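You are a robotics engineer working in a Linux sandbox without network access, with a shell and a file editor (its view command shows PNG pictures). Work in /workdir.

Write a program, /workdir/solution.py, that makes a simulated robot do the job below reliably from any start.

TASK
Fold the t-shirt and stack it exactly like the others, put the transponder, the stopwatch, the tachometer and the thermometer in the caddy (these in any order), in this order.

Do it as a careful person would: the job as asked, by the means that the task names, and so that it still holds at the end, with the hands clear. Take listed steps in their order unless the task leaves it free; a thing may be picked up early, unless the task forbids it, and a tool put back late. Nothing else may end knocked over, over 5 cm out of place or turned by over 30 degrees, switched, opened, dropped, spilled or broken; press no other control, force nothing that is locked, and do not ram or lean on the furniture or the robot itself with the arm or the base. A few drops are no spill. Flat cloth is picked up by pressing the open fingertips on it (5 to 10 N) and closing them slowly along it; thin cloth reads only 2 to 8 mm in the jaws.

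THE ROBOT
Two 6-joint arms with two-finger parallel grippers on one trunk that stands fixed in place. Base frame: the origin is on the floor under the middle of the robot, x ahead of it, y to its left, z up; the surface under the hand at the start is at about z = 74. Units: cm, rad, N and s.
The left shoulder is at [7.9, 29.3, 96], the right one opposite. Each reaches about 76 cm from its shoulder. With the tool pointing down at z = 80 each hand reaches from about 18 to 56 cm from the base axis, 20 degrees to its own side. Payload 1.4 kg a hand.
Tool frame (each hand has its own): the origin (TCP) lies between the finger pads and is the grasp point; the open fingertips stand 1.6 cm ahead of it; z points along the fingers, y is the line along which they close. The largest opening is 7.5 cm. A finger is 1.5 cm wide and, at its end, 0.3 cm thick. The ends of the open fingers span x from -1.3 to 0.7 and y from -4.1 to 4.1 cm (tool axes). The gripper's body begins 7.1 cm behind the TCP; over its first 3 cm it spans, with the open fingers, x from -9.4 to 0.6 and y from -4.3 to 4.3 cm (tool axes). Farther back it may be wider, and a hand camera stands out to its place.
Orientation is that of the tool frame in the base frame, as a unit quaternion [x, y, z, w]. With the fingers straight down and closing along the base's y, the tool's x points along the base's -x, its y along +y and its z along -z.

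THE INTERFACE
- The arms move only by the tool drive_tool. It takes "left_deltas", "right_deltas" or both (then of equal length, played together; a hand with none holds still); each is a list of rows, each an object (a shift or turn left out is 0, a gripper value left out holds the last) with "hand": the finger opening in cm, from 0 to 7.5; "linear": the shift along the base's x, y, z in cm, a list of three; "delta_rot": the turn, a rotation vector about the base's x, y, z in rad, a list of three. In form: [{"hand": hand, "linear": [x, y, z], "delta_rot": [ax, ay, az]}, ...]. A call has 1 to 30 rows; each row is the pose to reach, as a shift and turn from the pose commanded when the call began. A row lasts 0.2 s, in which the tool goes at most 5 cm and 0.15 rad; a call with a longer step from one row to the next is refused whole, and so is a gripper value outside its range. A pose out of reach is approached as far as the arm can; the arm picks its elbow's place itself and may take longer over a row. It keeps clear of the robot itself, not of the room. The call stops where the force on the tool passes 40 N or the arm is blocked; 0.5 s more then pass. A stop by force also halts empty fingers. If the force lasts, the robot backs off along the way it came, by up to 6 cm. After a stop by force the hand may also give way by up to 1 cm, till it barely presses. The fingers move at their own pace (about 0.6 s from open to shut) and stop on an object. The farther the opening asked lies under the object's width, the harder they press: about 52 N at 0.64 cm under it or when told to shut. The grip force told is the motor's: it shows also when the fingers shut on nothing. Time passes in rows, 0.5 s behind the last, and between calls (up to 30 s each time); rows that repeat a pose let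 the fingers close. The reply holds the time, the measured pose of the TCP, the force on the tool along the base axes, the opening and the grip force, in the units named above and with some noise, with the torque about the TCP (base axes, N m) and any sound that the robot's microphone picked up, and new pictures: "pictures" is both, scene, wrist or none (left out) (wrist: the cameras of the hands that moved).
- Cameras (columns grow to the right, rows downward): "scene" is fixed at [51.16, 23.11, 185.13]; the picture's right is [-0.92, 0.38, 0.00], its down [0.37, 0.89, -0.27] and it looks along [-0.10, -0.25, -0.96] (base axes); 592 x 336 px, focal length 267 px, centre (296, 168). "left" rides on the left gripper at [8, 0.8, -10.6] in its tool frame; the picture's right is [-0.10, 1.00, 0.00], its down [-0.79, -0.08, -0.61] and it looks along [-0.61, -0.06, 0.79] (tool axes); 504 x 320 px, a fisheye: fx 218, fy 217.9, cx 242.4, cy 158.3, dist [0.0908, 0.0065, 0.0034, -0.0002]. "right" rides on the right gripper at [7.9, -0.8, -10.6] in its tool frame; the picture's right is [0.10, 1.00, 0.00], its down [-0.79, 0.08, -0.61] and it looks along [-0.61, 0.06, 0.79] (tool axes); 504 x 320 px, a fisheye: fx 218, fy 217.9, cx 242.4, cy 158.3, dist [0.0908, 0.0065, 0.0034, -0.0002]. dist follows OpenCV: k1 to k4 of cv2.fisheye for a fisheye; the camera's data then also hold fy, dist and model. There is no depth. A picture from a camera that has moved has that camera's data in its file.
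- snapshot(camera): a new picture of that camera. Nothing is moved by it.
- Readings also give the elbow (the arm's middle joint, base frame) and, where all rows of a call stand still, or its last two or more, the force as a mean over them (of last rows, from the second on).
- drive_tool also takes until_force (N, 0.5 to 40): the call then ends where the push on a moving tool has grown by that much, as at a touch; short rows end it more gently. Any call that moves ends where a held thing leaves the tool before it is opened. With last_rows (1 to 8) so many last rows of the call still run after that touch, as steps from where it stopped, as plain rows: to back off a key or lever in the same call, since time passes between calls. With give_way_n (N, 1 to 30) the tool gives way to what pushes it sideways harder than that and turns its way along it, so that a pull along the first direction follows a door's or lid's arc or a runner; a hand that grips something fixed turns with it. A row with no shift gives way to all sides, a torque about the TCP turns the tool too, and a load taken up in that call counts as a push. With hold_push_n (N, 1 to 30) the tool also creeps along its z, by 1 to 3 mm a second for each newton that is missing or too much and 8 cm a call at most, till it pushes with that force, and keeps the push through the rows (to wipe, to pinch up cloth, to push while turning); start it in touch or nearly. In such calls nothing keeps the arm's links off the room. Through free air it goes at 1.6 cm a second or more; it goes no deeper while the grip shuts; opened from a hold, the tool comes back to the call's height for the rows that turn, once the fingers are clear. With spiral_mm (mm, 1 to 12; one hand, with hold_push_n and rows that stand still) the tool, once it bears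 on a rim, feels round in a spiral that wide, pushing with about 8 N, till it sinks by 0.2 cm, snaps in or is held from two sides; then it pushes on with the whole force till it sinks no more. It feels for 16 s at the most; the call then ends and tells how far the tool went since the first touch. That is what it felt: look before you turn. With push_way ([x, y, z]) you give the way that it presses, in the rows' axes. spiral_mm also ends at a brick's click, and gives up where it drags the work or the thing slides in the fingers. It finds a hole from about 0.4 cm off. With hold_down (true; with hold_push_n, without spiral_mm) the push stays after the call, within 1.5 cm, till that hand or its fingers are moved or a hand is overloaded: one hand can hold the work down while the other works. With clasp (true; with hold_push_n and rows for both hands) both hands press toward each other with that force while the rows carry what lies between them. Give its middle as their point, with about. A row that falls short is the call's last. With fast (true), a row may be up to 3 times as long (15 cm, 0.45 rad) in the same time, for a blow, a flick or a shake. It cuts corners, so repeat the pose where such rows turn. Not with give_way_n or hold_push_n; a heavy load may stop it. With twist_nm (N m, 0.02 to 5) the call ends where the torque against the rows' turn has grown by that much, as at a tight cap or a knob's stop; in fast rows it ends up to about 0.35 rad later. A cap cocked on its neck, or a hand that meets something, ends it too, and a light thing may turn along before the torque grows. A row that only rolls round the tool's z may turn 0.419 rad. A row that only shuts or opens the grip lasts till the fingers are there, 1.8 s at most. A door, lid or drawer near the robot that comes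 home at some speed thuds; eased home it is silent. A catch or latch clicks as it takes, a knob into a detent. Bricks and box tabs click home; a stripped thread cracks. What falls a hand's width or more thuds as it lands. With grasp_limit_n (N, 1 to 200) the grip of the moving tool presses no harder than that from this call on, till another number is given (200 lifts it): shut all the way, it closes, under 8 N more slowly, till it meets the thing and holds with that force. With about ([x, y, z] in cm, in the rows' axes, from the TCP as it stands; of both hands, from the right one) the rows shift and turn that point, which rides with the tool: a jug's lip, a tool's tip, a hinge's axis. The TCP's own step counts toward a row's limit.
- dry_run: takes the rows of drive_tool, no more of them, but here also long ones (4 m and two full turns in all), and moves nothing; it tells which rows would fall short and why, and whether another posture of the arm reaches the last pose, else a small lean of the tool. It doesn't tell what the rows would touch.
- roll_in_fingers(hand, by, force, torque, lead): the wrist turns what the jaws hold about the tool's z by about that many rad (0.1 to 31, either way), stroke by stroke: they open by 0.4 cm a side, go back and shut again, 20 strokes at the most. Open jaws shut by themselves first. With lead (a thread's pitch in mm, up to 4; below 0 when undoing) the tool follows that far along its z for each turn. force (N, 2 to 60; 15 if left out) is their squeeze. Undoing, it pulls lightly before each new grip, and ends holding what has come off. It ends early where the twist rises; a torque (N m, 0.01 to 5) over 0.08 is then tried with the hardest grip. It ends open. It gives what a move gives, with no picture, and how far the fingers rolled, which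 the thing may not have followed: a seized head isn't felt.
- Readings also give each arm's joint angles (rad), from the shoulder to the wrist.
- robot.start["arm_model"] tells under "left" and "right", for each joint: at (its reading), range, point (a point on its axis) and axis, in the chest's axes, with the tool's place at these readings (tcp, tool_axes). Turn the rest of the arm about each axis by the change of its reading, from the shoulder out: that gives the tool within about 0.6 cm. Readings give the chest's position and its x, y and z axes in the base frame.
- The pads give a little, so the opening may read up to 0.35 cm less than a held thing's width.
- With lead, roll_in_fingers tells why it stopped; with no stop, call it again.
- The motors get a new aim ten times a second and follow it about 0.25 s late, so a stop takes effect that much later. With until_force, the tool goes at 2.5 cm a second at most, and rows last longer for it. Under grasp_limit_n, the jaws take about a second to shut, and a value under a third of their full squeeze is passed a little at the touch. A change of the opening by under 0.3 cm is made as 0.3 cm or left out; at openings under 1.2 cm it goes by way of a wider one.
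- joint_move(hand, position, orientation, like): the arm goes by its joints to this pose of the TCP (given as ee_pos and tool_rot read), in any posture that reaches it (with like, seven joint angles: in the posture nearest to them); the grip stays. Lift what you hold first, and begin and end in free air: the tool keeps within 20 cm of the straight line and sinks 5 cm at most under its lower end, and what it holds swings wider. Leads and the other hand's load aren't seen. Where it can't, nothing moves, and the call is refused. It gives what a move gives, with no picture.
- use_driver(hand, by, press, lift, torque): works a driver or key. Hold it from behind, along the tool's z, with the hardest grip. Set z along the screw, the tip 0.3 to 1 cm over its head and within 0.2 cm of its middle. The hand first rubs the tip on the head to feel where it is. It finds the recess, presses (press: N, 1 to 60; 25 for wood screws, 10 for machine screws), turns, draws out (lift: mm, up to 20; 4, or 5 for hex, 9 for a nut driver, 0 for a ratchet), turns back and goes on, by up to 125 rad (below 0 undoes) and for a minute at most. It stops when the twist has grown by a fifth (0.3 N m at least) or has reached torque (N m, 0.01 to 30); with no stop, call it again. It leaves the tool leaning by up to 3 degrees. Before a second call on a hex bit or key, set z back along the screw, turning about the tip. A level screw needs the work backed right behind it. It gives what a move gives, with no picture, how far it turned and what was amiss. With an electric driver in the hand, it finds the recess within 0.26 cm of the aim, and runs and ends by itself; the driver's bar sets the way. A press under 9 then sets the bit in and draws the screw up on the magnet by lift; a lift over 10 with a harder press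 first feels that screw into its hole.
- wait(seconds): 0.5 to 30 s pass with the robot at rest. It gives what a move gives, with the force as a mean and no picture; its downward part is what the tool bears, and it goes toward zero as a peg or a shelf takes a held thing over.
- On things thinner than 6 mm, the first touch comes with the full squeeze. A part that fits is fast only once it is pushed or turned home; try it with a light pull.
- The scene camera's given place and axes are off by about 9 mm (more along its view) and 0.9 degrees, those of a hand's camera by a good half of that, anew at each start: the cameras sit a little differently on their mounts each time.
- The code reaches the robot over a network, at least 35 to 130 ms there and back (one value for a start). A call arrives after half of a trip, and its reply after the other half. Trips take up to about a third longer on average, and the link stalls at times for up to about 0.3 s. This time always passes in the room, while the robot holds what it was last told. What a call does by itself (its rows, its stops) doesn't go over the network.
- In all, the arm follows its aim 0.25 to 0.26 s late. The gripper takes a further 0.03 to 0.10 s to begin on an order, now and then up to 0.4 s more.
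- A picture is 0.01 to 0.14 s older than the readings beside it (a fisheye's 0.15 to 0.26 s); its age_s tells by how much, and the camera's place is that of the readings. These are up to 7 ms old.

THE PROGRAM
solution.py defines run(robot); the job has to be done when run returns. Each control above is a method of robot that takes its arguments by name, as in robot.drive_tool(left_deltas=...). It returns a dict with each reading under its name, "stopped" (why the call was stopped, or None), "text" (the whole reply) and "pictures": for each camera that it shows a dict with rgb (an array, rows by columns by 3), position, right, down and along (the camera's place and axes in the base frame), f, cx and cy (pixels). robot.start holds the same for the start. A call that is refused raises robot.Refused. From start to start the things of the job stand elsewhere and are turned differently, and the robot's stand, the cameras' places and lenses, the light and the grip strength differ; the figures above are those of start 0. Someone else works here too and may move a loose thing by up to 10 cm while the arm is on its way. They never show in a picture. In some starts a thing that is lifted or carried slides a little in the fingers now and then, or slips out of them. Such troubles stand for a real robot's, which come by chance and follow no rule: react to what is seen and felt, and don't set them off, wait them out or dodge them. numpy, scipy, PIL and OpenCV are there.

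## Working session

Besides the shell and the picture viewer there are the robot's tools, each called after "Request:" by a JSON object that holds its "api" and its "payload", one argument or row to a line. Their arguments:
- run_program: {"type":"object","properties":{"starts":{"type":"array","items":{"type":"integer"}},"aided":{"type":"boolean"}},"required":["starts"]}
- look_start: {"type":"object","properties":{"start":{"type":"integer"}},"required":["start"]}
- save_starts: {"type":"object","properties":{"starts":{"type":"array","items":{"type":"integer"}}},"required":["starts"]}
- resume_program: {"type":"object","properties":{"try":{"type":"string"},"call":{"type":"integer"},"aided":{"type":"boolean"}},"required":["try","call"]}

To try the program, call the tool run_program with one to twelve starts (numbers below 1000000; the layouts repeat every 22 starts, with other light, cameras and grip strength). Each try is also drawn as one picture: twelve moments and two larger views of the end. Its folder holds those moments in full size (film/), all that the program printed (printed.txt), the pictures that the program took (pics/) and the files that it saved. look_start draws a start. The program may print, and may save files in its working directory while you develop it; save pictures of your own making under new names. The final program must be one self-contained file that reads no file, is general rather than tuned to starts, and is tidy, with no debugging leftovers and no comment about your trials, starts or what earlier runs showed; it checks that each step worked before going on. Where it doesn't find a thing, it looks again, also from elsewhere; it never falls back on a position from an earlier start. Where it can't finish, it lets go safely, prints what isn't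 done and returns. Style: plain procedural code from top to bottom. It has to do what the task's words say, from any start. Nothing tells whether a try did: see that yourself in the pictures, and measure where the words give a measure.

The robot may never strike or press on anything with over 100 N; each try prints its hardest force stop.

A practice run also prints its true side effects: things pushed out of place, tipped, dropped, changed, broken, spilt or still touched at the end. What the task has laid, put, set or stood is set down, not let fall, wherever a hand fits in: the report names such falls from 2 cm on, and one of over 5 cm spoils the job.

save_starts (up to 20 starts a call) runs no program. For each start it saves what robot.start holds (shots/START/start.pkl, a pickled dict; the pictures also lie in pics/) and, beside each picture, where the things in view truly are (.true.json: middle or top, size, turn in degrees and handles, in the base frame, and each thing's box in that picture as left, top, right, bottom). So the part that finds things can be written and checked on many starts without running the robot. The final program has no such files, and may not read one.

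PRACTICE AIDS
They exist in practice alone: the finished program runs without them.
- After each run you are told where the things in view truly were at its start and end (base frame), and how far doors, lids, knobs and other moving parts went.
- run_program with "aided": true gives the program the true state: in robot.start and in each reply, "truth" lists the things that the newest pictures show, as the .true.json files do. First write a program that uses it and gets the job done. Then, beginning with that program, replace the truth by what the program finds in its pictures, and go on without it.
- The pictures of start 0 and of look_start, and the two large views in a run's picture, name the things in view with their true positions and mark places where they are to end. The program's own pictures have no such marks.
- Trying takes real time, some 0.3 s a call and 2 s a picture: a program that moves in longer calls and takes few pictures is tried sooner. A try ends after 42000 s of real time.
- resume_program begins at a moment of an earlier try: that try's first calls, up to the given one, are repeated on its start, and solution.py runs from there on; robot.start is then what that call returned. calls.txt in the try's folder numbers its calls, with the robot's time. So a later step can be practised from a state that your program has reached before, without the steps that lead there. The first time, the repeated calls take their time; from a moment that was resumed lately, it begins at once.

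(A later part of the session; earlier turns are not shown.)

```bash
cd /workdir; cat src/k_items.py; cat sub.py; cat view6.py view8.py
```

```text
# ---------------------------------------------------------------- the instruments

HALF_SIZE = {"tachometer": (3.2, 1.7), "transponder": (1.7, 1.3), "thermometer": (3.3, 1.4), "stopwatch": (2.6, 2.4)}
SLOTS = {"transponder": (3.6, -4.1), "thermometer": (3.2, 2.0), "stopwatch": (-2.6, -3.9), "tachometer": (-3.2, 3.2)}
CARRY_HEIGHT = 4.6


def locate_instruments(rig, picture):
    """Updates the boxes of the instruments that the picture shows whole, and gives their names."""
    outlines = {name: find_mark(picture, name) for name in SLOTS}
    outlines = {name: outline for name, outline in outlines.items() if outline is not None}
    for name, outline in outlines.items():
        _, _, angle, length, width, top = box_round(outline, TABLE + 2)
        if name == "stopwatch":
            display = morph(covered(outline), cv2.MORPH_ERODE, 3) & ~colour_mask(plan_view(picture, TABLE + 1), name)
            for patch in patches(display, 20)[:1]:
                angle, width, length = box_round(PLAN[patch], top)[2:5]
        rig["boxes"][name] = (*hull_centre(outline), angle + np.pi / 2 * (width > length), *HALF_SIZE[name], top)
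    return set(outlines)


def look_at_instruments(rig):
    """Finds the instruments and the caddy from above, or else with the left hand's camera. Gives the names seen."""
    overview(rig)
    picture = take_picture(rig, "scene")
    rig["boxes"]["caddy"] = caddy = find_caddy(picture) or rig["boxes"]["caddy"]
    seen = locate_instruments(rig, picture)
    for x, y, z in ((caddy[0] - 4, -3, 22), (38, -6, 24), (50, -9, 20), (46, 3, 18), (40, -30, 26)):
        if len(seen) < len(SLOTS):
            drive(rig, *free_way(rig, {"left": pose_at("left", [x, caddy[1] + y, TABLE + z])}, {"left": 7.5}, 2))
            seen |= locate_instruments(rig, take_picture(rig, "left"))
    note_items(rig, seen)
    return seen


def boxes_beside(rig, name):
    """All that an instrument and the fingers on it have to keep clear of, with the caddy as its four walls."""
    caddy = np.array(rig["boxes"]["caddy"])
    walls = [(*placed(caddy, 7.8 * level(angle)[:2]), caddy[2] + angle, 0.2, 8, CADDY_TOP)
             for angle in np.pi / 2 * np.arange(4)]
    return [box for other, box in rig["boxes"].items() if other not in (name, "caddy")] + walls


def hand_corners(pose, gap):
    """The two fingertips and the corners of the gripper's body at this opening."""
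    half = [(-0.3, gap / 2 + 0.35, 1.6), (0, gap / 2 + 2.7, -6.4), (-8, gap / 2 + 2.7, -6.4), (-9.4, 4.3, -7.1),
            (-9.4, 4.3, -10.1)]
    return pose[0] + np.array([(x, sign * y, z) for x, y, z in half for sign in (1, -1)]) @ pose[1].T


def plan_grip(rig, name):
    """How to grip an instrument: the fingertips' point, the tool's axes, their tilt aside, and the opening; or None."""
    box, others, best = rig["boxes"][name], boxes_beside(rig, name), (np.inf, None)
    for tilt, spare, quarter, skew, lean in itertools.product((0, 0.17, -0.17, 0.3, -0.3), (2.6, 1.5), range(4),
                                                              0.18 * np.arange(-4, 5), 0.12 * np.arange(-2, 7)):
        width = 2 * box[4 - quarter % 2]
        gap = min(width / np.cos(skew) + abs(skew) + spare, 7.5)
        cost = ((1 if name == "stopwatch" else 4) * skew ** 2 + 2 * (lean - 0.05) ** 2 - 2 * min(lean, 0) + 18 * tilt ** 2
                + 0.1 * width + 2 * max(width - 4.8, 0) + 0.6 * (2.6 - spare))
        axes = tool_axes(box[2] + quarter * np.pi / 2 + skew, lean) @ turn([tilt, 0, 0])
        point = at_height(box, TOUCH_LEVEL + abs(tilt) * width / 2) + 1.5 * axes[2, 1] * axes[:, 1] * [1, 1, 0]
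        pose = tip_pose(point, axes)
        q, margin = joints_for("left", *pose)
        if margin > 0.1 and cost < best[0]:
            corners = np.vstack([hand_corners(pose, gap), hand_corners(pose, width)[:2]])
            cost += (0.03 * q[5] ** 2 + 3 * max(0.75 - q[2], 0) + failed_before(rig, pose)
                     + 3 * (np.maximum(1.2 - box_gaps(others, corners), 0) ** 2).sum()
                     + 9 * max(0.6 - box_gaps([rig["boxes"]["bound"]], corners).min(), 0)
                     + 2 * (np.maximum(0.8 - room_gaps(others, arm_balls("left", pose)), 0) ** 2).sum())
            best = min(best, (cost, (point, axes, tilt, gap)), key=lambda option: option[0])
    return best[1]


def left_at(rig, point, axes, height=0.0, force=0.0):
    return {"left": aimed(rig, "left", within_reach("left", *tip_pose(point + height * UP, axes)), force)}


def touch_down(rig, point, axes):
    """Lowers the left fingertips lightly onto the point from just above it. False if they meet something else."""
    point = point + np.clip(point - true_tip(rig, "left"), -1, 1) * [0.6, 0.6, 0]
    return (drive(rig, stage(left_at(rig, point, axes, 0.2), step=0.9), stage(left_at(rig, point, axes, 0, 2), hold=1))
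            and true_tip(rig, "left")[2] < point[2] + 1)


def open_and_rise(rig, gap):
    point, axes = true_tip(rig, "left"), rig["aim"]["left"][1]
    drive(rig, stage(hands={"left": min(gap, 7.5)}, hold=1), stage(shifted(rig, ["left"], 4.5 * UP), step=1.5),
          stage(left_at(rig, point + max(30 - point[0], 0) * level(0), axes, 14)), grasp_limit_n=200)


def take_instrument(rig, name):
    """The left hand looks closely at an instrument, grips it and lifts it. Gives axes that hold it level, or None."""
    seen = False
    for distance in (9, 13, 9):
        plan = plan_grip(rig, name)
        if plan is None:
            return None
        point, axes, _, gap = plan
        above = point - distance * axes[:, 2]
        above[1] -= max(2.5 - box_gaps([rig["boxes"]["bound"]], hand_corners(tip_pose(above, axes), 7.5)).min(), 0)
        drive(rig, *free_way(rig, left_at(rig, above, axes), {"left": 7.5}))
        seen = name in locate_instruments(rig, take_picture(rig, "left"))
        if seen and np.linalg.norm(point[:2] - rig["boxes"][name][:2]) < 2.5:
            break
    point, axes, tilt, gap = plan_grip(rig, name) or plan
    note_items(rig, [name], "GRIP", seen, axes[:, 2].round(2).tolist(), round(wrapped(yaw_of(axes) - rig["boxes"][name][2]), 2), tilt)
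    if not seen and not failed_before(rig, tip_pose(point, axes)):
        rig["failed grips"].append(tip_pose(point, axes))
        return None
    if (drive(rig, stage(hands={"left": gap}), stage(left_at(rig, point, axes, 4), step=2, hold=1))
            and touch_down(rig, point, axes) and drive(rig, stage(hands={"left": 0}, hold=1), grasp_limit_n=30)
            and 1.2 < opening(rig, "left") < gap - 0.7
            and drive(rig, stage(left_at(rig, at_height(point, TOUCH_LEVEL), axes, CARRY_HEIGHT), step=1.7))):
        return axes @ turn([-tilt, 0, 0])
    rig["failed grips"].append(tip_pose(point, axes))
    open_and_rise(rig, gap)
    return None


def set_down(rig, axes, point, yaw):
    """Carries the instrument low to this point and lowers it there, or just beside it. False if there is no room."""
    start, caddy = at_height(true_tip(rig, "left"), TOUCH_LEVEL), rig["boxes"]["caddy"]
    aside = np.minimum(start, [np.inf, start[1] + box_gaps([rig["boxes"]["bound"]], [start])[0] - 11, np.inf])
    inward, height = unit(at_height(caddy, point[2]) - point), CARRY_HEIGHT + 0.7 * (box_gaps([caddy], [start, point]).min() < 0)
    stages = [stage(left_at(rig, place, axes, height), step=2) for place in (start, aside)]
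    axes = turn((yaw - yaw_of(axes)) * UP) @ axes
    if box_gaps([caddy], [point])[0] < 0 < box_gaps([caddy], [start])[0]:
        gate = at_height(placed(np.array(caddy), [CADDY_HALF[0] + 4, 0]), CADDY_TOP + 3.3)
        stages.append(stage(left_at(rig, gate, axes), step=2.5))
    for place in point + np.outer([0, 1, -0.8], inward):
        if (drive(rig, *stages, stage(left_at(rig, place, axes, height), step=2.5, hold=1))
                and touch_down(rig, place, axes) or opening(rig, "left") < 1.2):
            note("SET", point, true_tip(rig, "left"))
            return True
        stages = []
    return False


def set_aside(rig, name, axes):
    spot = free_spot(rig, name)[0]
    set_down(rig, axes, at_height(spot, TOUCH_LEVEL), spot[2])
    open_and_rise(rig, opening(rig, "left") + 2)


def room_round(rig, name, frames):
    """The gaps that an instrument in each of these frames, with the fingers beside it, leaves to all else."""
    (length, width), others = HALF_SIZE[name], boxes_beside(rig, name)
    points = np.vstack([rim(CORNERS * [length + 0.5, width])[0], CORNERS * [0.8, width + 1.2]])
    return np.array([box_gaps(others, np.insert(placed(frame, points), 2, TABLE - 9, axis=1)).min() for frame in frames])


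def free_spot(rig, name):
    """The place for an instrument, within easy reach and out of the shirt's way, with most room round it; and that room."""
    frames = np.array([[x, y, bearing("left", (x, y))] for x in np.arange(rig["boxes"]["caddy"][0] + 12, 63)
                       for y in rig["middle"] + np.arange(31, 56)])
    gaps = np.minimum(room_round(rig, name, frames) - 0.5, box_gaps([rig["boxes"]["bound"]], frames) - 6.5)
    best = np.argmax(np.minimum(gaps, 2.5) - 0.02 * np.linalg.norm(frames[:, :2] - rig["boxes"][name][:2], axis=1)
                     - 0.15 * np.maximum(np.linalg.norm(frames[:, :2] - ARM_BASE["left"][:2], axis=1) - 50, 0))
    return frames[best], gaps[best]


def free_slot(rig, name):
    """The place in the caddy, near the instrument's own, where it lies clear of the walls and the others."""
    caddy, places = np.array(rig["boxes"]["caddy"]), np.mgrid[-4.8:5:0.4, -4.8:3.7:0.4].reshape(2, -1).T
    gaps = room_round(rig, name, np.insert(placed(caddy, places), 2, caddy[2] + np.pi / 2, axis=1))
    return placed(caddy, places[np.argmax(np.minimum(gaps, 0.9) - 0.15 * np.linalg.norm(places - SLOTS[name], axis=1))])


def make_room(rig):
    """Moves aside the instruments that lie where the shirt will be spread."""
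    for _ in range(5):
        seen = look_at_instruments(rig)
        edges = {name: placed(np.array(rig["boxes"][name]), CORNERS * HALF_SIZE[name])[:, 1].min() for name in seen}
        names = [name for name in seen if edges[name] < rig["middle"] + 26.5 and free_spot(rig, name)[1] > 0.5]
        if not names:
            return
        name = min(names, key=edges.get)
        axes = take_instrument(rig, name)
        if axes is not None:
            set_aside(rig, name, axes)


def overhang(rig, name):
    """How far an instrument reaches out over the caddy's floor; below 0 it lies inside."""
    ends = placed(np.array(rig["boxes"][name]), CORNERS * [HALF_SIZE[name][0] + 0.7 * (name == "thermometer"), 0.5])
    return np.abs(seen_from(np.array(rig["boxes"]["caddy"]), ends)).max() - CADDY_HALF[0]


def fill_caddy(rig):
    """Puts the instruments in the caddy; one that is gripped at a slant is first set down nearer and gripped anew."""
    tries, drifts, last = dict.fromkeys(SLOTS, 0), [np.zeros(2)], {}
    while True:
        seen = look_at_instruments(rig)
        drifts += [rig["boxes"][name][:2] - place[:2] for name, place in last.items()
                   if name in seen and np.linalg.norm(rig["boxes"][name][:2] - place[:2]) < 2.5] * 2
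        outside = [name for name in SLOTS if name not in seen or overhang(rig, name) > 0.15 * tries[name] - 0.15]
        names, last = [name for name in outside if name in seen and tries[name] < 7], {}
        if not names:
            break
        name = min(names, key=tries.get)
        tries[name] += 1
        axes, caddy = take_instrument(rig, name), np.array(rig["boxes"]["caddy"])
        if axes is None:
            continue
        slot = at_height(free_slot(rig, name) - np.mean(drifts, 0), TOUCH_LEVEL + 0.4)
        if -0.38 < axes[2, 0] < 0.05 and set_down(rig, axes, slot, caddy[2] + np.pi / 2):
            last = {name: true_tip(rig, "left")}
            open_and_rise(rig, opening(rig, "left") + 1.4)
        else:
            set_aside(rig, name, axes)
    if outside:
        raise GivenUp("not in the caddy: " + ", ".join(outside))


def sub(f,a,b):
    f='/workdir/src/'+f; s=open(f).read(); assert s.count(a)==1,(f,s.count(a),a); open(f,'w').write(s.replace(a,b))
def fn(f,name,new):
    import re
    f='/workdir/src/'+f; s=open(f).read(); m=re.search(r'^def '+name+r'\(.*?(?=^\S|\Z)',s,re.S|re.M); assert m,name
    open(f,'w').write(s[:m.start()]+(new.strip('\n')+'\n\n\n' if new else '')+s[m.end():])
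# view6.py run cols scale start:n,n ... calibrated plan views with the pinches that followed
from replay import *
import re,os
ns=program(); globals().update({k:v for k,v in ns.items() if not k.startswith('__')})
def states(run,st):
    f=f'v/st_{run}_{st}.pkl'
    if not os.path.exists(f):
        L=load(f'runs/{run}_start{st}'); last=[r for r in L if 'rig' in r]
        rig=dict(last[-1]['rig']) if last else surveyed(ns,L)[0]; rig.pop('robot',0); rig.pop('reply',0)
        pickle.dump((rig,{r['n']:dict(pic=corrected(r['pictures']['scene'],rig['fixes']['scene']),truth=shirt(r),who=r['who']) for r in L if 'scene' in r['pictures']}),open(f,'wb'))
    return pickle.load(open(f,'rb'))
def canvas(rig,pic,k,z=74.5,mid=None,x0=14,x1=76,w=31):
    mid=rig['middle'] if mid is None else mid
    X,Y=np.meshgrid(np.arange(x1,x0,-1/k),mid+np.arange(w,-w,-1/k),indexing='ij')
    im=np.clip(sample(balanced(pic),project(pic,np.dstack([X,Y,X*0+z])))[...,::-1]*1.3,0,255).astype(np.uint8).copy()
    return im,lambda p:(int((mid+w-p[1])*k),int((x1-p[0])*k))
def sheet(ims,c):
    ims=ims+[0*ims[0]]*(-len(ims)%c); cv2.imwrite('v/s.png',np.vstack([np.hstack(ims[i:i+c]) for i in range(0,len(ims),c)]))
if __name__=='__main__':
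  run=sys.argv[1]; ims=[]
  for a in sys.argv[4:]:
    st,b=a.split(':'); rig,S=states(run,int(st)); txt=open(f'runs/{run}_start{st}/log.txt').read()
    for n in (map(int,b.split(',')) if b else [n for n in S if 'look_at' in S[n]['who']][1:]):
        im,to=canvas(rig,S[n]['pic'],float(sys.argv[3])); t=S[n]['truth']
        if t:
            for c,p in zip('ABCDN',t['own_corners']+[t['neck']]): cv2.circle(im,to(p),2,(255,255,0),-1); cv2.putText(im,c,to(p),0,0.45,(255,255,0))
        m=re.search(r'^PINCH.*',txt[txt.index(f'#{n} '):],re.M)
        for p in re.findall(r'array\(\[ *([-\d.]+) *, *([-\d.]+) *\]\), ([-\d.]+)',m.group(0)) if m else []:
            p=np.array(p,float); cv2.circle(im,to(p),3,(0,255,0),-1); cv2.line(im,to(p),to(p-4.8*level(p[2])),(0,255,0))
        cv2.putText(im,f"{st}#{n}",(3,15),0,0.5,(0,0,0)); ims.append(im)
  sheet(ims,int(sys.argv[2]))
# view8.py run cols scale start:n,n  close plan views (x 28..60)
from view6 import *
run=sys.argv[1]; ims=[]
for a in sys.argv[4:]:
    st,b=a.split(':'); rig,S=states(run,int(st))
    for n in map(int,b.split(',')):
        t=S[n]['truth']; im,to=canvas(rig,S[n]['pic'],float(sys.argv[3]),75.5,None,27,61,29)
        if t:
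            for c,p in zip('ABCDN',t['own_corners']+[t['neck']]): cv2.circle(im,to(p),2,(255,255,0),-1); cv2.putText(im,f'{c}{p[2]-74:.1f}',to(p),0,0.45,(255,255,0))
        cv2.putText(im,f"{st}#{n} top {t and t['top_z']}",(3,15),0,0.5,(0,0,0)); ims.append(im)
sheet(ims,int(sys.argv[2]))
```

```bash
cd /workdir; cat t6.py fake.py t10.py summ.py si.py lg.sh; ls runs | tail -30
```

```text
import sys,time,os; sys.path.insert(0,'/workdir')
import numpy as np,pickle
from fake import *
from replay import program
ns=program(); globals().update({k:v for k,v in ns.items() if not k.startswith('__')})
ns['JOINT_STIFFNESS']*=1e3
V='-v' in sys.argv
if V: ns['note']=print
ns['peek']=ns['final_look']=lambda *r:True
ns['hanging_length']=lambda p,t:48; ns['find_pile']=lambda *a:None
ns['take_picture']=lambda r,c:r['robot'].start['pictures']['scene']
def poly(fr,P): return covered(placed(fr,np.array(P,float)))
for st in map(int,[a for a in sys.argv[1:] if a!='-v']):
    f,rig=true_rig(ns,st); rng=np.random.default_rng(st+int(os.environ.get('SEED',0))); y=rig['middle']; [rig['boxes'].pop(n) for n in SLOTS if rig['boxes'][n][1]<y+29]; ns['variant'](st)
    P=rig['boxes']['pile']; rig['boxes']['basket']=(P[0]+31.5,P[1]+3,0,15.5,12,84.5)
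    S=dict(mask=np.linalg.norm(PLAN-[44,y],axis=2)<11,white=np.zeros(PLAN.shape[:2],bool),n=0,k=0,seq=[])
    print('--',st,'middle',round(y,1))
    def sm(rig,p,h=0):
        if rig['shut on cloth']:
            h=list(rig['shut on cloth'])[0]; return poly(np.array([47,y,0]),[[-6,-14*SIGN[h]],[6,-14*SIGN[h]],[6,20*SIGN[h]],[-6,20*SIGN[h]]]),None
        return S['mask'],S['white']
    def put(fr,up): S.update(fr=fr,up=up,mask=poly(fr,SHIRT),white=poly(fr,CORNERS*4+[0,29])&bool(up),n=0); S['seq'].append(f"{fr[2]:.1f}{'U' if up else ''}")
    def ou(rig,h):
        open_up(rig,h); a=rng.uniform(-.5,.5)+np.pi*rng.integers(2); put(np.r_[[44,y]-placed([0,0,a],[0,24]),a],rng.integers(2))
    def rl(rig,options):
        got=[]; ns['note']=lambda *a:(got.append(a),V and print(*a)); ok=relay(rig,options); ns['note']=print if V else lambda *a:0
        if not ok: print('   NO RELAY',S['fr']); return False
        _,ends,drops,over=[a for a in got if a[0]=='RELAY'][0]
        k=min(range(len(options)),key=lambda i:np.linalg.norm(options[i][2]['left']-ends['left'])+np.linalg.norm(options[i][2]['right']-ends['right']))%4
        put([rig['places'][1],rig['places'][0],np.array([23.5,y+3,.1-np.pi/2]),np.array([64,y,np.pi/2])][k],bool(S['up'])!=over); return True
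    def fs(rig,m,fr,side):
        fold_side(rig,m,fr,side) or print('   NO SIDE'); S['n']+=1
        S['mask']=poly(S['fr'],STRIP if S['n']>1 else np.vstack([STRIP_HALF*[side,1],HALF_SHIRT[::-1]*[-side,1]]))
    def fh(rig,m,fr):
        fold_hem(rig,m,fr) or print('   NO HEM'); P=STRIP.copy(); P[:,1]=np.maximum(P[:,1],23.5); S['mask']=poly(S['fr'],P)
    def ln(rig):
        lies_neatly(rig); S['k']+=1; return S['k']>1-st%2
    ns.update(shirt_mask=sm,open_up=ou,relay=rl,fold_side=fs,fold_hem=fh,lies_neatly=ln)
    t=time.time()
    try: ns['fold_shirt'](rig)
    except GivenUp as e: print('   GIVEN UP',e)
    print('   sim',f.r['t'],'cpu',round(time.time()-t,1),*S['seq'])
# kinematic stand-in for the robot: checks step limits, reach and clearances of a program's rows
import pickle,json,numpy as np,traceback
from scipy.spatial.transform import Rotation
class Refused(Exception): pass
class Fake:
    Refused=Refused
    def __init__(s,ns,start=0):
        s.ns=ns; s.start=pickle.load(open(f'/workdir/shots/{start}/start.pkl','rb'))
        s.start['truth']=json.load(open(f'/workdir/shots/{start}/pics/000_scene.true.json'))['things']; s.r=dict(s.start); s.rig=None; s.rows=[]
    def drive_tool(s,**k):
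        ns=s.ns; r=dict(s.r,text='',pictures={},stopped=None); tr={}
        who='/'.join(f.name for f in traceback.extract_stack()[:-1] if f.filename=='sol' and f.name not in('drive','fold_shirt','spread_shirt'))
        worst=(0,)
        for side in ('left','right'):
            p=np.array(r[side+'_ee_pos']); R=Rotation.from_quat(r[side+'_tool_rot']); a=(p,R); tr[side]=[(p,R.as_matrix())]
            for row in k.get(side+'_deltas',[]):
                b=(p+row['linear'],Rotation.from_rotvec(row['delta_rot'])*R); f=3 if k.get('fast') else 1
                assert np.linalg.norm(b[0]-a[0])<=5*f and (b[1]*a[1].inv()).magnitude()<=.15*f,'step '+who
                m=ns['joints_for'](side,b[0],b[1].as_matrix())
                if m[1]<worst[0]: worst=(round(m[1],2),side,b[0],m[0].round(2).tolist())
                a=b; tr[side].append((b[0],b[1].as_matrix()))
                if 'hand' in row: r[side+'_finger_gap']=max(row['hand'],0.3)
            r[side+'_ee_pos']=a[0].tolist(); r[side+'_tool_rot']=a[1].as_quat().tolist()
        if worst[0]<0: print('   REACH',*worst,who)
        n=max(len(v) for v in tr.values()); r['t']=round(r['t']+0.2*n+0.4,1)
        B=[{x:ns['arm_balls'](x,v[min(i,len(v)-1)]) for x,v in tr.items()} for i in range(n)]
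        g=min(ns['arm_gaps'](b).min() for b in B)
        if g<2.3: print('   GAP',round(g,1),who,[round(ns['arm_gaps'](b).min()) for b in B])
        if s.rig:
            g=min((ns['room_gaps']([bx],b[x]).min(),nm,x) for b in B for x in b if x+'_deltas' in k for nm,bx in s.rig['boxes'].items())
            if g[0]<-1: print('   ROOM',round(g[0],1),*g[1:],who)
        s.rows.append((who,tr)); s.r=r; return r
    def snapshot(s,camera): return dict(s.r,pictures={camera:s.start['pictures'][camera]})
    def dry_run(s,**k): return dict(text='every row is in reach')
    def wait(s,seconds): return s.r
def true_rig(ns,st):
    from replay import new_rig
    f=Fake(ns,st); rig=new_rig(ns,f); f.rig=rig; T={}
    for k in (st,st+22,st-22):
        try:
            for c in ('scene','left','right'):
                for x in json.load(open(f'/workdir/shots/{k}/pics/000_{c}.true.json'))['things']: T.setdefault(x['name'],x)
        except FileNotFoundError: pass
    for n,x in T.items():
        if 'foot_top_z' in x:
            n={'folded club t-shirt':'pile'}.get(n,'basket' if 'basket' in n else n)
            rig['boxes'][n]=(*x['centre'][:2],np.radians(x['yaw']+90),x['size'][1]/2,x['size'][0]/2,x['foot_top_z'][1])
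    B=rig['boxes']; outermost=max(ns['placed'](np.array(b),ns['CORNERS']*b[3:5])[:,1].max() for n,b in B.items() if n not in('plate','bound'))
    B['bound']=(50,max(outermost,B['caddy'][1]+17)+20,0,60,20,200)
    rig['middle']=(B['pile'][1]+10.3+B['caddy'][1]-8)/2
    return f,rig
import os
exec(open('/workdir/t6.py').read())
for who,tr in f.rows:
    n=max(len(v) for v in tr.values()); R=[[v[min(i,len(v)-1)] for v in (tr['left'],tr['right'])] for i in range(n)]
    G=[round(arm_gaps(dict(left=arm_balls('left',a),right=arm_balls('right',b))).min(),1) for a,b in R]
    bad=min(G)<1 or min(joints_for(s,*p)[1] for s in SIDES for p in tr[s])<-0.1
    if (os.environ['W'] in who if 'W' in os.environ else bad):
        print(who)
        for (a,b),g in list(zip(R,G))[::2]: print('  ',fingertip(a),a[1][:,2].round(1).tolist(),joints_for('left',*a)[0].round(1).tolist(),fingertip(b),b[1][:,2].round(1).tolist(),joints_for('right',*b)[0].round(1).tolist(),g,divmod(arm_gaps(dict(left=arm_balls('left',a),right=arm_balls('right',b))).argmin(),20))
import sys,re
# compact flow of a run's log
run=sys.argv[1]
for s in sys.argv[2:]:
    out=[]
    for l in open(f'runs/{run}_start{s}/log.txt'):
        l=l.strip()
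        if l.startswith('#'):
            n=l.split()[0]; who=l.split()[3]
            if '!!' in l and 'caddy' not in who: out.append(f"{n}!{'/'.join(who.split('/')[-2:])}:"+re.sub(r"; the commanded.*|\(the readings.*|out of reach, approached as far as the arm can|\(1 is at the shoulder\)|[\[\]']","",l.split('!!')[1])[:70])
            last=n
            if 'caddy' not in who and 'overview' not in who: t=l.split()[1:3]
        elif l.startswith('LOOK'): out.append(f"|{last}")
        elif l.startswith('MATCH'): w=l.split(); out.append(f"a{float(w[3][:-1])%6.283:.1f} A{float(w[7]):.0f}{'U' if w[-1]=='True' else ''}")
        elif l.startswith('LENGTH'): out.append('L%.0f'%float(l.split()[1]))
        elif l.startswith('RELAY'): out.append('Ro' if l.endswith('True') else 'R')
        elif l.startswith('FLAT'): w=re.findall(r'[\d.]+',l); float(w[0])<60 and out.append('f'+','.join(f'{float(x):.0f}' for x in w))
        elif l.startswith(('FOLD','STACK')): out.append(l.split()[0])
        elif l.startswith(('PACKET','JUTS','PRINT','REFUSED')): out.append(l[:40])
        elif l.startswith('END'): out.append(l[:9])
    print(s,':',' '.join(out),*t)
import sys,re
run=sys.argv[1]
for s in sys.argv[2:]:
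    out=[]
    for l in open(f'runs/{run}_start{s}/log.txt'):
        l=re.sub(r' +',' ',l.strip()).replace('[ ','[')
        if l.startswith('#'):
            n=l.split()[0]; who=l.split()[3].split('/')[-2:]; last=l
            if '!!' in l: out.append(f"{n}!{who[-1]}:"+re.sub(r"; the commanded.*|\(the readings.*|out of reach, approached as far as the arm can|the force on the tool passed its|\(left hand\)|[\[\]']","",l.split('!!')[1])[:110])
            elif who==['take_instrument','touch_down']: out.append(n+'z'+re.search(r'L\[\S+ \S+ ([\d.]+)',l).group(1))
        elif l.startswith('ITEMS GRIP'): out.append('\n   '+l[11:])
        elif l.startswith('SET'): out.append('SET')
        elif l.startswith('DRY'): out.append('DRY')
    print(s,':',' '.join(out),last.split()[1:3])
# lg.sh run start from to
awk -v a=$3 -v b=$4 '{if (substr($1,1,1)=="#") n=substr($1,2)+0; if (n>=a && n<=b) print}' runs/$1_start$2/log.txt | grep -v "settle $" | sed 's/real=[0-9]* //; s/fill_caddy\///; s/make_room\///; s/spread_shirt\///; s/; the commanded.*//; s/  */ /g; s/\[ /[/g' | cut -c1-${5:-190}
016_start20
016_start21
016_start4
016_start5
016_start8
016_start9
017_start0
017_start1
017_start10
017_start11
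017_start2
017_start3
017_start4
017_start5
017_start6
017_start7
017_start8
017_start9
018_start10
018_start11
018_start12
018_start13
018_start14
018_start15
018_start16
018_start17
018_start18
018_start19
018_start20
018_start21
```

```bash
cd /workdir; export OMP_NUM_THREADS=1; python3 summ.py 018 10 11 12 13 14 15 16 17 18 19 20 21; python3 view6.py 018 8 3.4 10: 11: 12: 13: 
```

```text
10 : |#53 a1.7 A253 L52 |#66 a5.8 A1157U Ro |#75 a4.4 A1263 Ro |#82 a4.4 A1262U R |#89 a0.6 A1110U R |#96 a4.0 A1219U Ro |#103 a1.8 A1316 R #106!relay/glide: right hand : row 7 (row 7: the arm would meet the other arm; short by t=None real=6950
11 : |#59 a4.9 A267 L44 L54 |#81 a5.5 A1136 Ro |#88 a1.6 A1421 R |#96 a3.1 A1705U Ro |#103 a3.1 A1653 f0,32,0,0 FOLD |#109 FOLD |#115 FOLD |#121 PACKET 19.9 23.4 STACK t=None real=7323
12 : |#66 a0.2 A267 L53 |#79 a4.1 A1048 Ro |#86 a1.5 A1132 R |#93 a4.6 A1372 R |#100 a3.1 A1567 f24,76,0,0 Ro |#107 a3.1 A1618U Ro |#114 a3.1 A1603 f9,29,0,0 FOLD |#120 FOLD |#126 FOLD |#132 PACKET 18.4 23.9 t=None real=7005
13 : |#56 a4.9 A260 L50 |#69 a4.1 A1117 R |#76 a5.1 A694 L54 |#89 a5.5 A979 Ro |#96 a1.5 A1358 R |#103 a3.1 A1656U Ro |#110 a3.2 A1661 f0,4,0,0 FOLD |#116 FOLD |#122 FOLD |#128 PACKET 18.1 22.0 t=None real=7295
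14 : |#54 a0.2 A242 L51 |#67 a1.6 A1178 R |#74 a3.2 A1252 Ro |#81 a3.2 A1429U Ro |#88 a3.1 A1486 f17,105,0,0 Ro |#95 a3.1 A1514U Ro |#102 a3.0 A1458 f41,114,0,2 Ro |#109 a3.1 A1452U Ro t=None real=6743
15 : |#39 a0.2 A262 L54 |#52 a1.6 A1198 R |#59 a3.2 A1360 R |#66 a3.1 A1383 Ro |#73 a3.2 A1352U Ro |#80 a3.1 A1472 f45,114,3,5 Ro |#87 a3.2 A1542U Ro |#94 a3.2 A1593 f1,54,2,1 FOLD |#100 FOLD |#106 FOLD |#112 PACKET 20.0 23.0 STACK JUTS [1.7 2.  3.2] END False L46 t=None real=7550
16 : |#40 a3.3 A268 L39 L52 |#62 a6.0 A749 R |#69 a6.0 A1314 R #74!relay/glide: stopped in row 5 (left hand): the held thing left the tool |#77 a6.1 A1221 R |#84 a1.5 A1343 R |#91 a3.1 A1496 Ro |#98 a3.1 A1629U Ro t=None real=6980
17 : |#52 a0.2 A259 L44 L53 |#74 a4.2 A880 R |#81 a1.9 A1314 R |#88 a3.2 A1271 R |#95 a3.2 A1307 R |#102 a3.2 A1265 R |#109 a3.0 A1236 Ro |#116 a3.2 A1301 Ro t=None real=6770
18 : |#52 a4.9 A242 L46 |#65 a4.0 A1046 Ro |#72 a3.0 A1265U R |#79 a3.2 A1434U Ro |#86 a3.2 A1546 f3,27,0,52 R #87!relay/pinch: "stopped in row 23 (right hand): the arm was blocked (arm near the ro |#94 a3.1 A1495 R |#101 a3.1 A1529 f51,95,0,2 Ro |#108 a3.1 A1654U Ro t=None real=6731
19 : |#27 a5.0 A257 L46 |#40 a4.1 A1161 R |#47 a5.7 A826 L54 |#60 a5.0 A617 L54 |#73 a4.1 A996 Ro |#80 a4.0 A983 Ro |#87 a3.0 A1338U Ro t=None real=6707
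20 : |#42 a3.3 A268 L39 L47 |#64 a5.9 A793 R |#71 a6.0 A1363 R |#80 a1.5 A1527 R |#88 a3.1 A1625 f37,50,0,0 R |#95 a3.0 A1526 R t=None real=6939
21 : #70!overview/withdraw: stopped in row 11 (left hand): the arm was blocked |#84 a2.9 A246 L41 L47 |#106 a5.2 A733 R |#113 a5.7 A1239U Ro |#120 a1.5 A1253 R |#129 a3.3 A1533 f20,71,0,58 R |#136 a3.0 A1477 f43,83,0,6 R t=None real=6891
```

View /workdir/v/s.png

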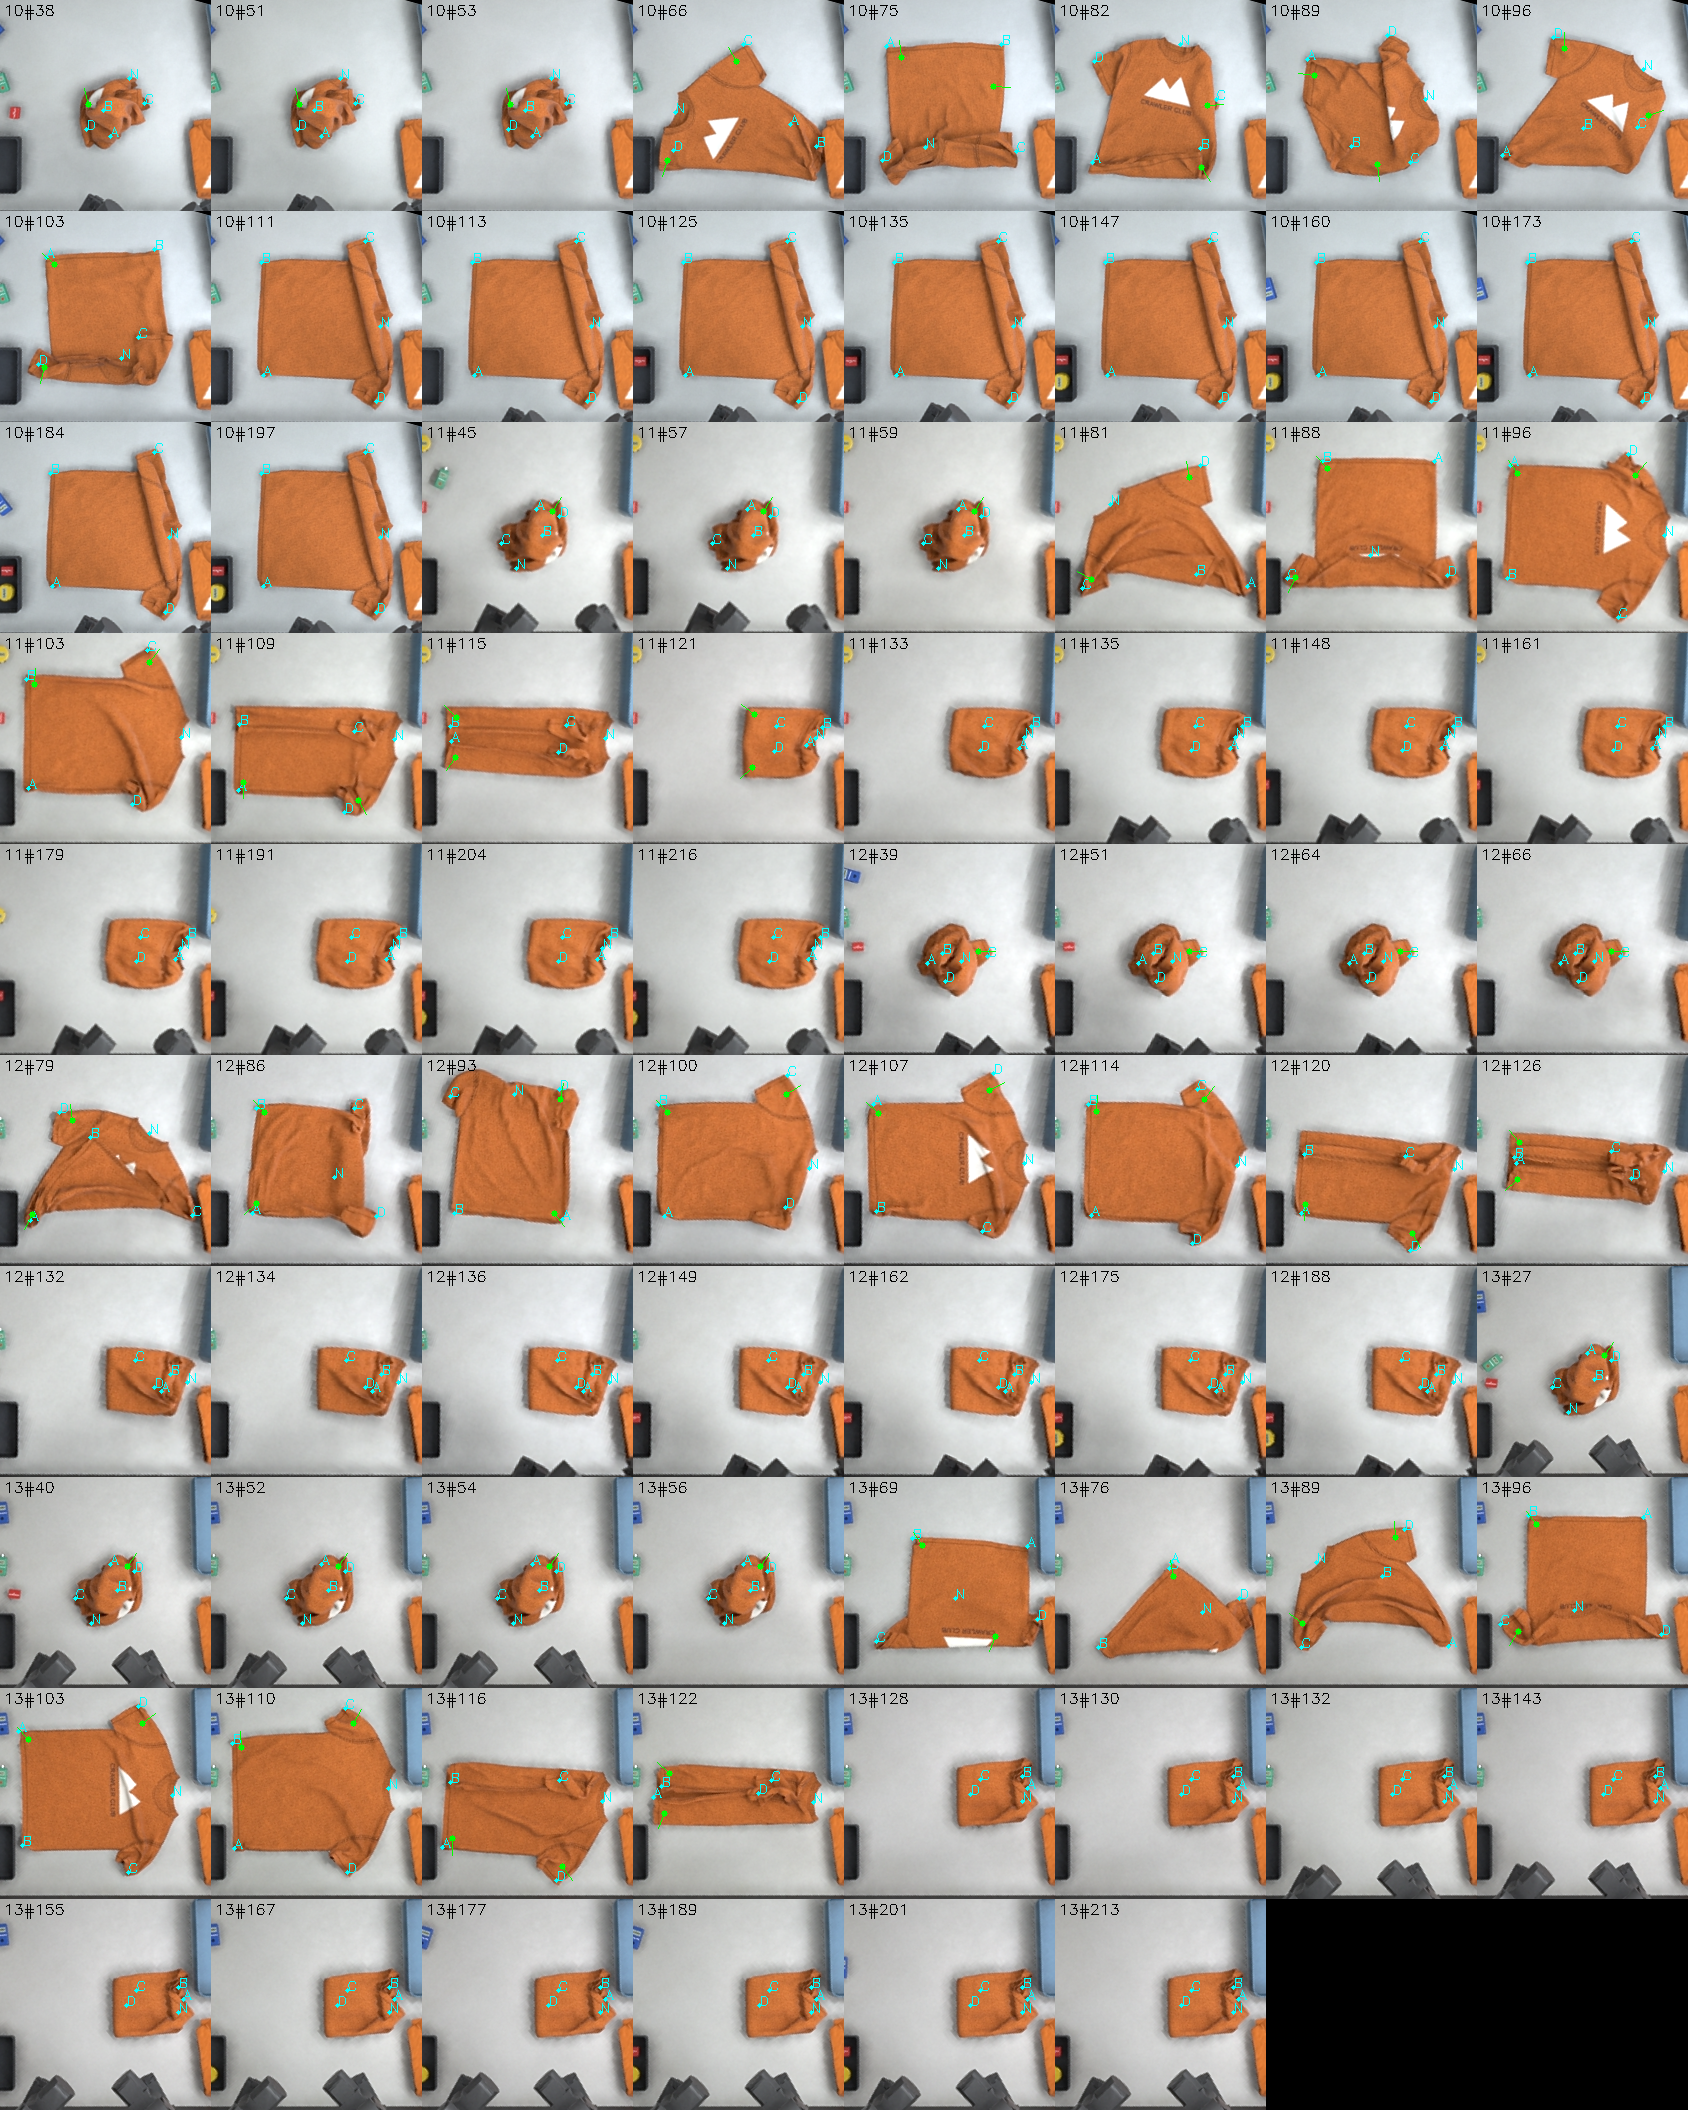

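```bash
cd /workdir; export OMP_NUM_THREADS=1; sed -i "s/'look_at' in/'look_at_shirt' in/" view6.py; python3 view6.py 018 9 3.2 14: 15: 16: 17: 18: 19: 20: 21:
```

```text
(no output)
```

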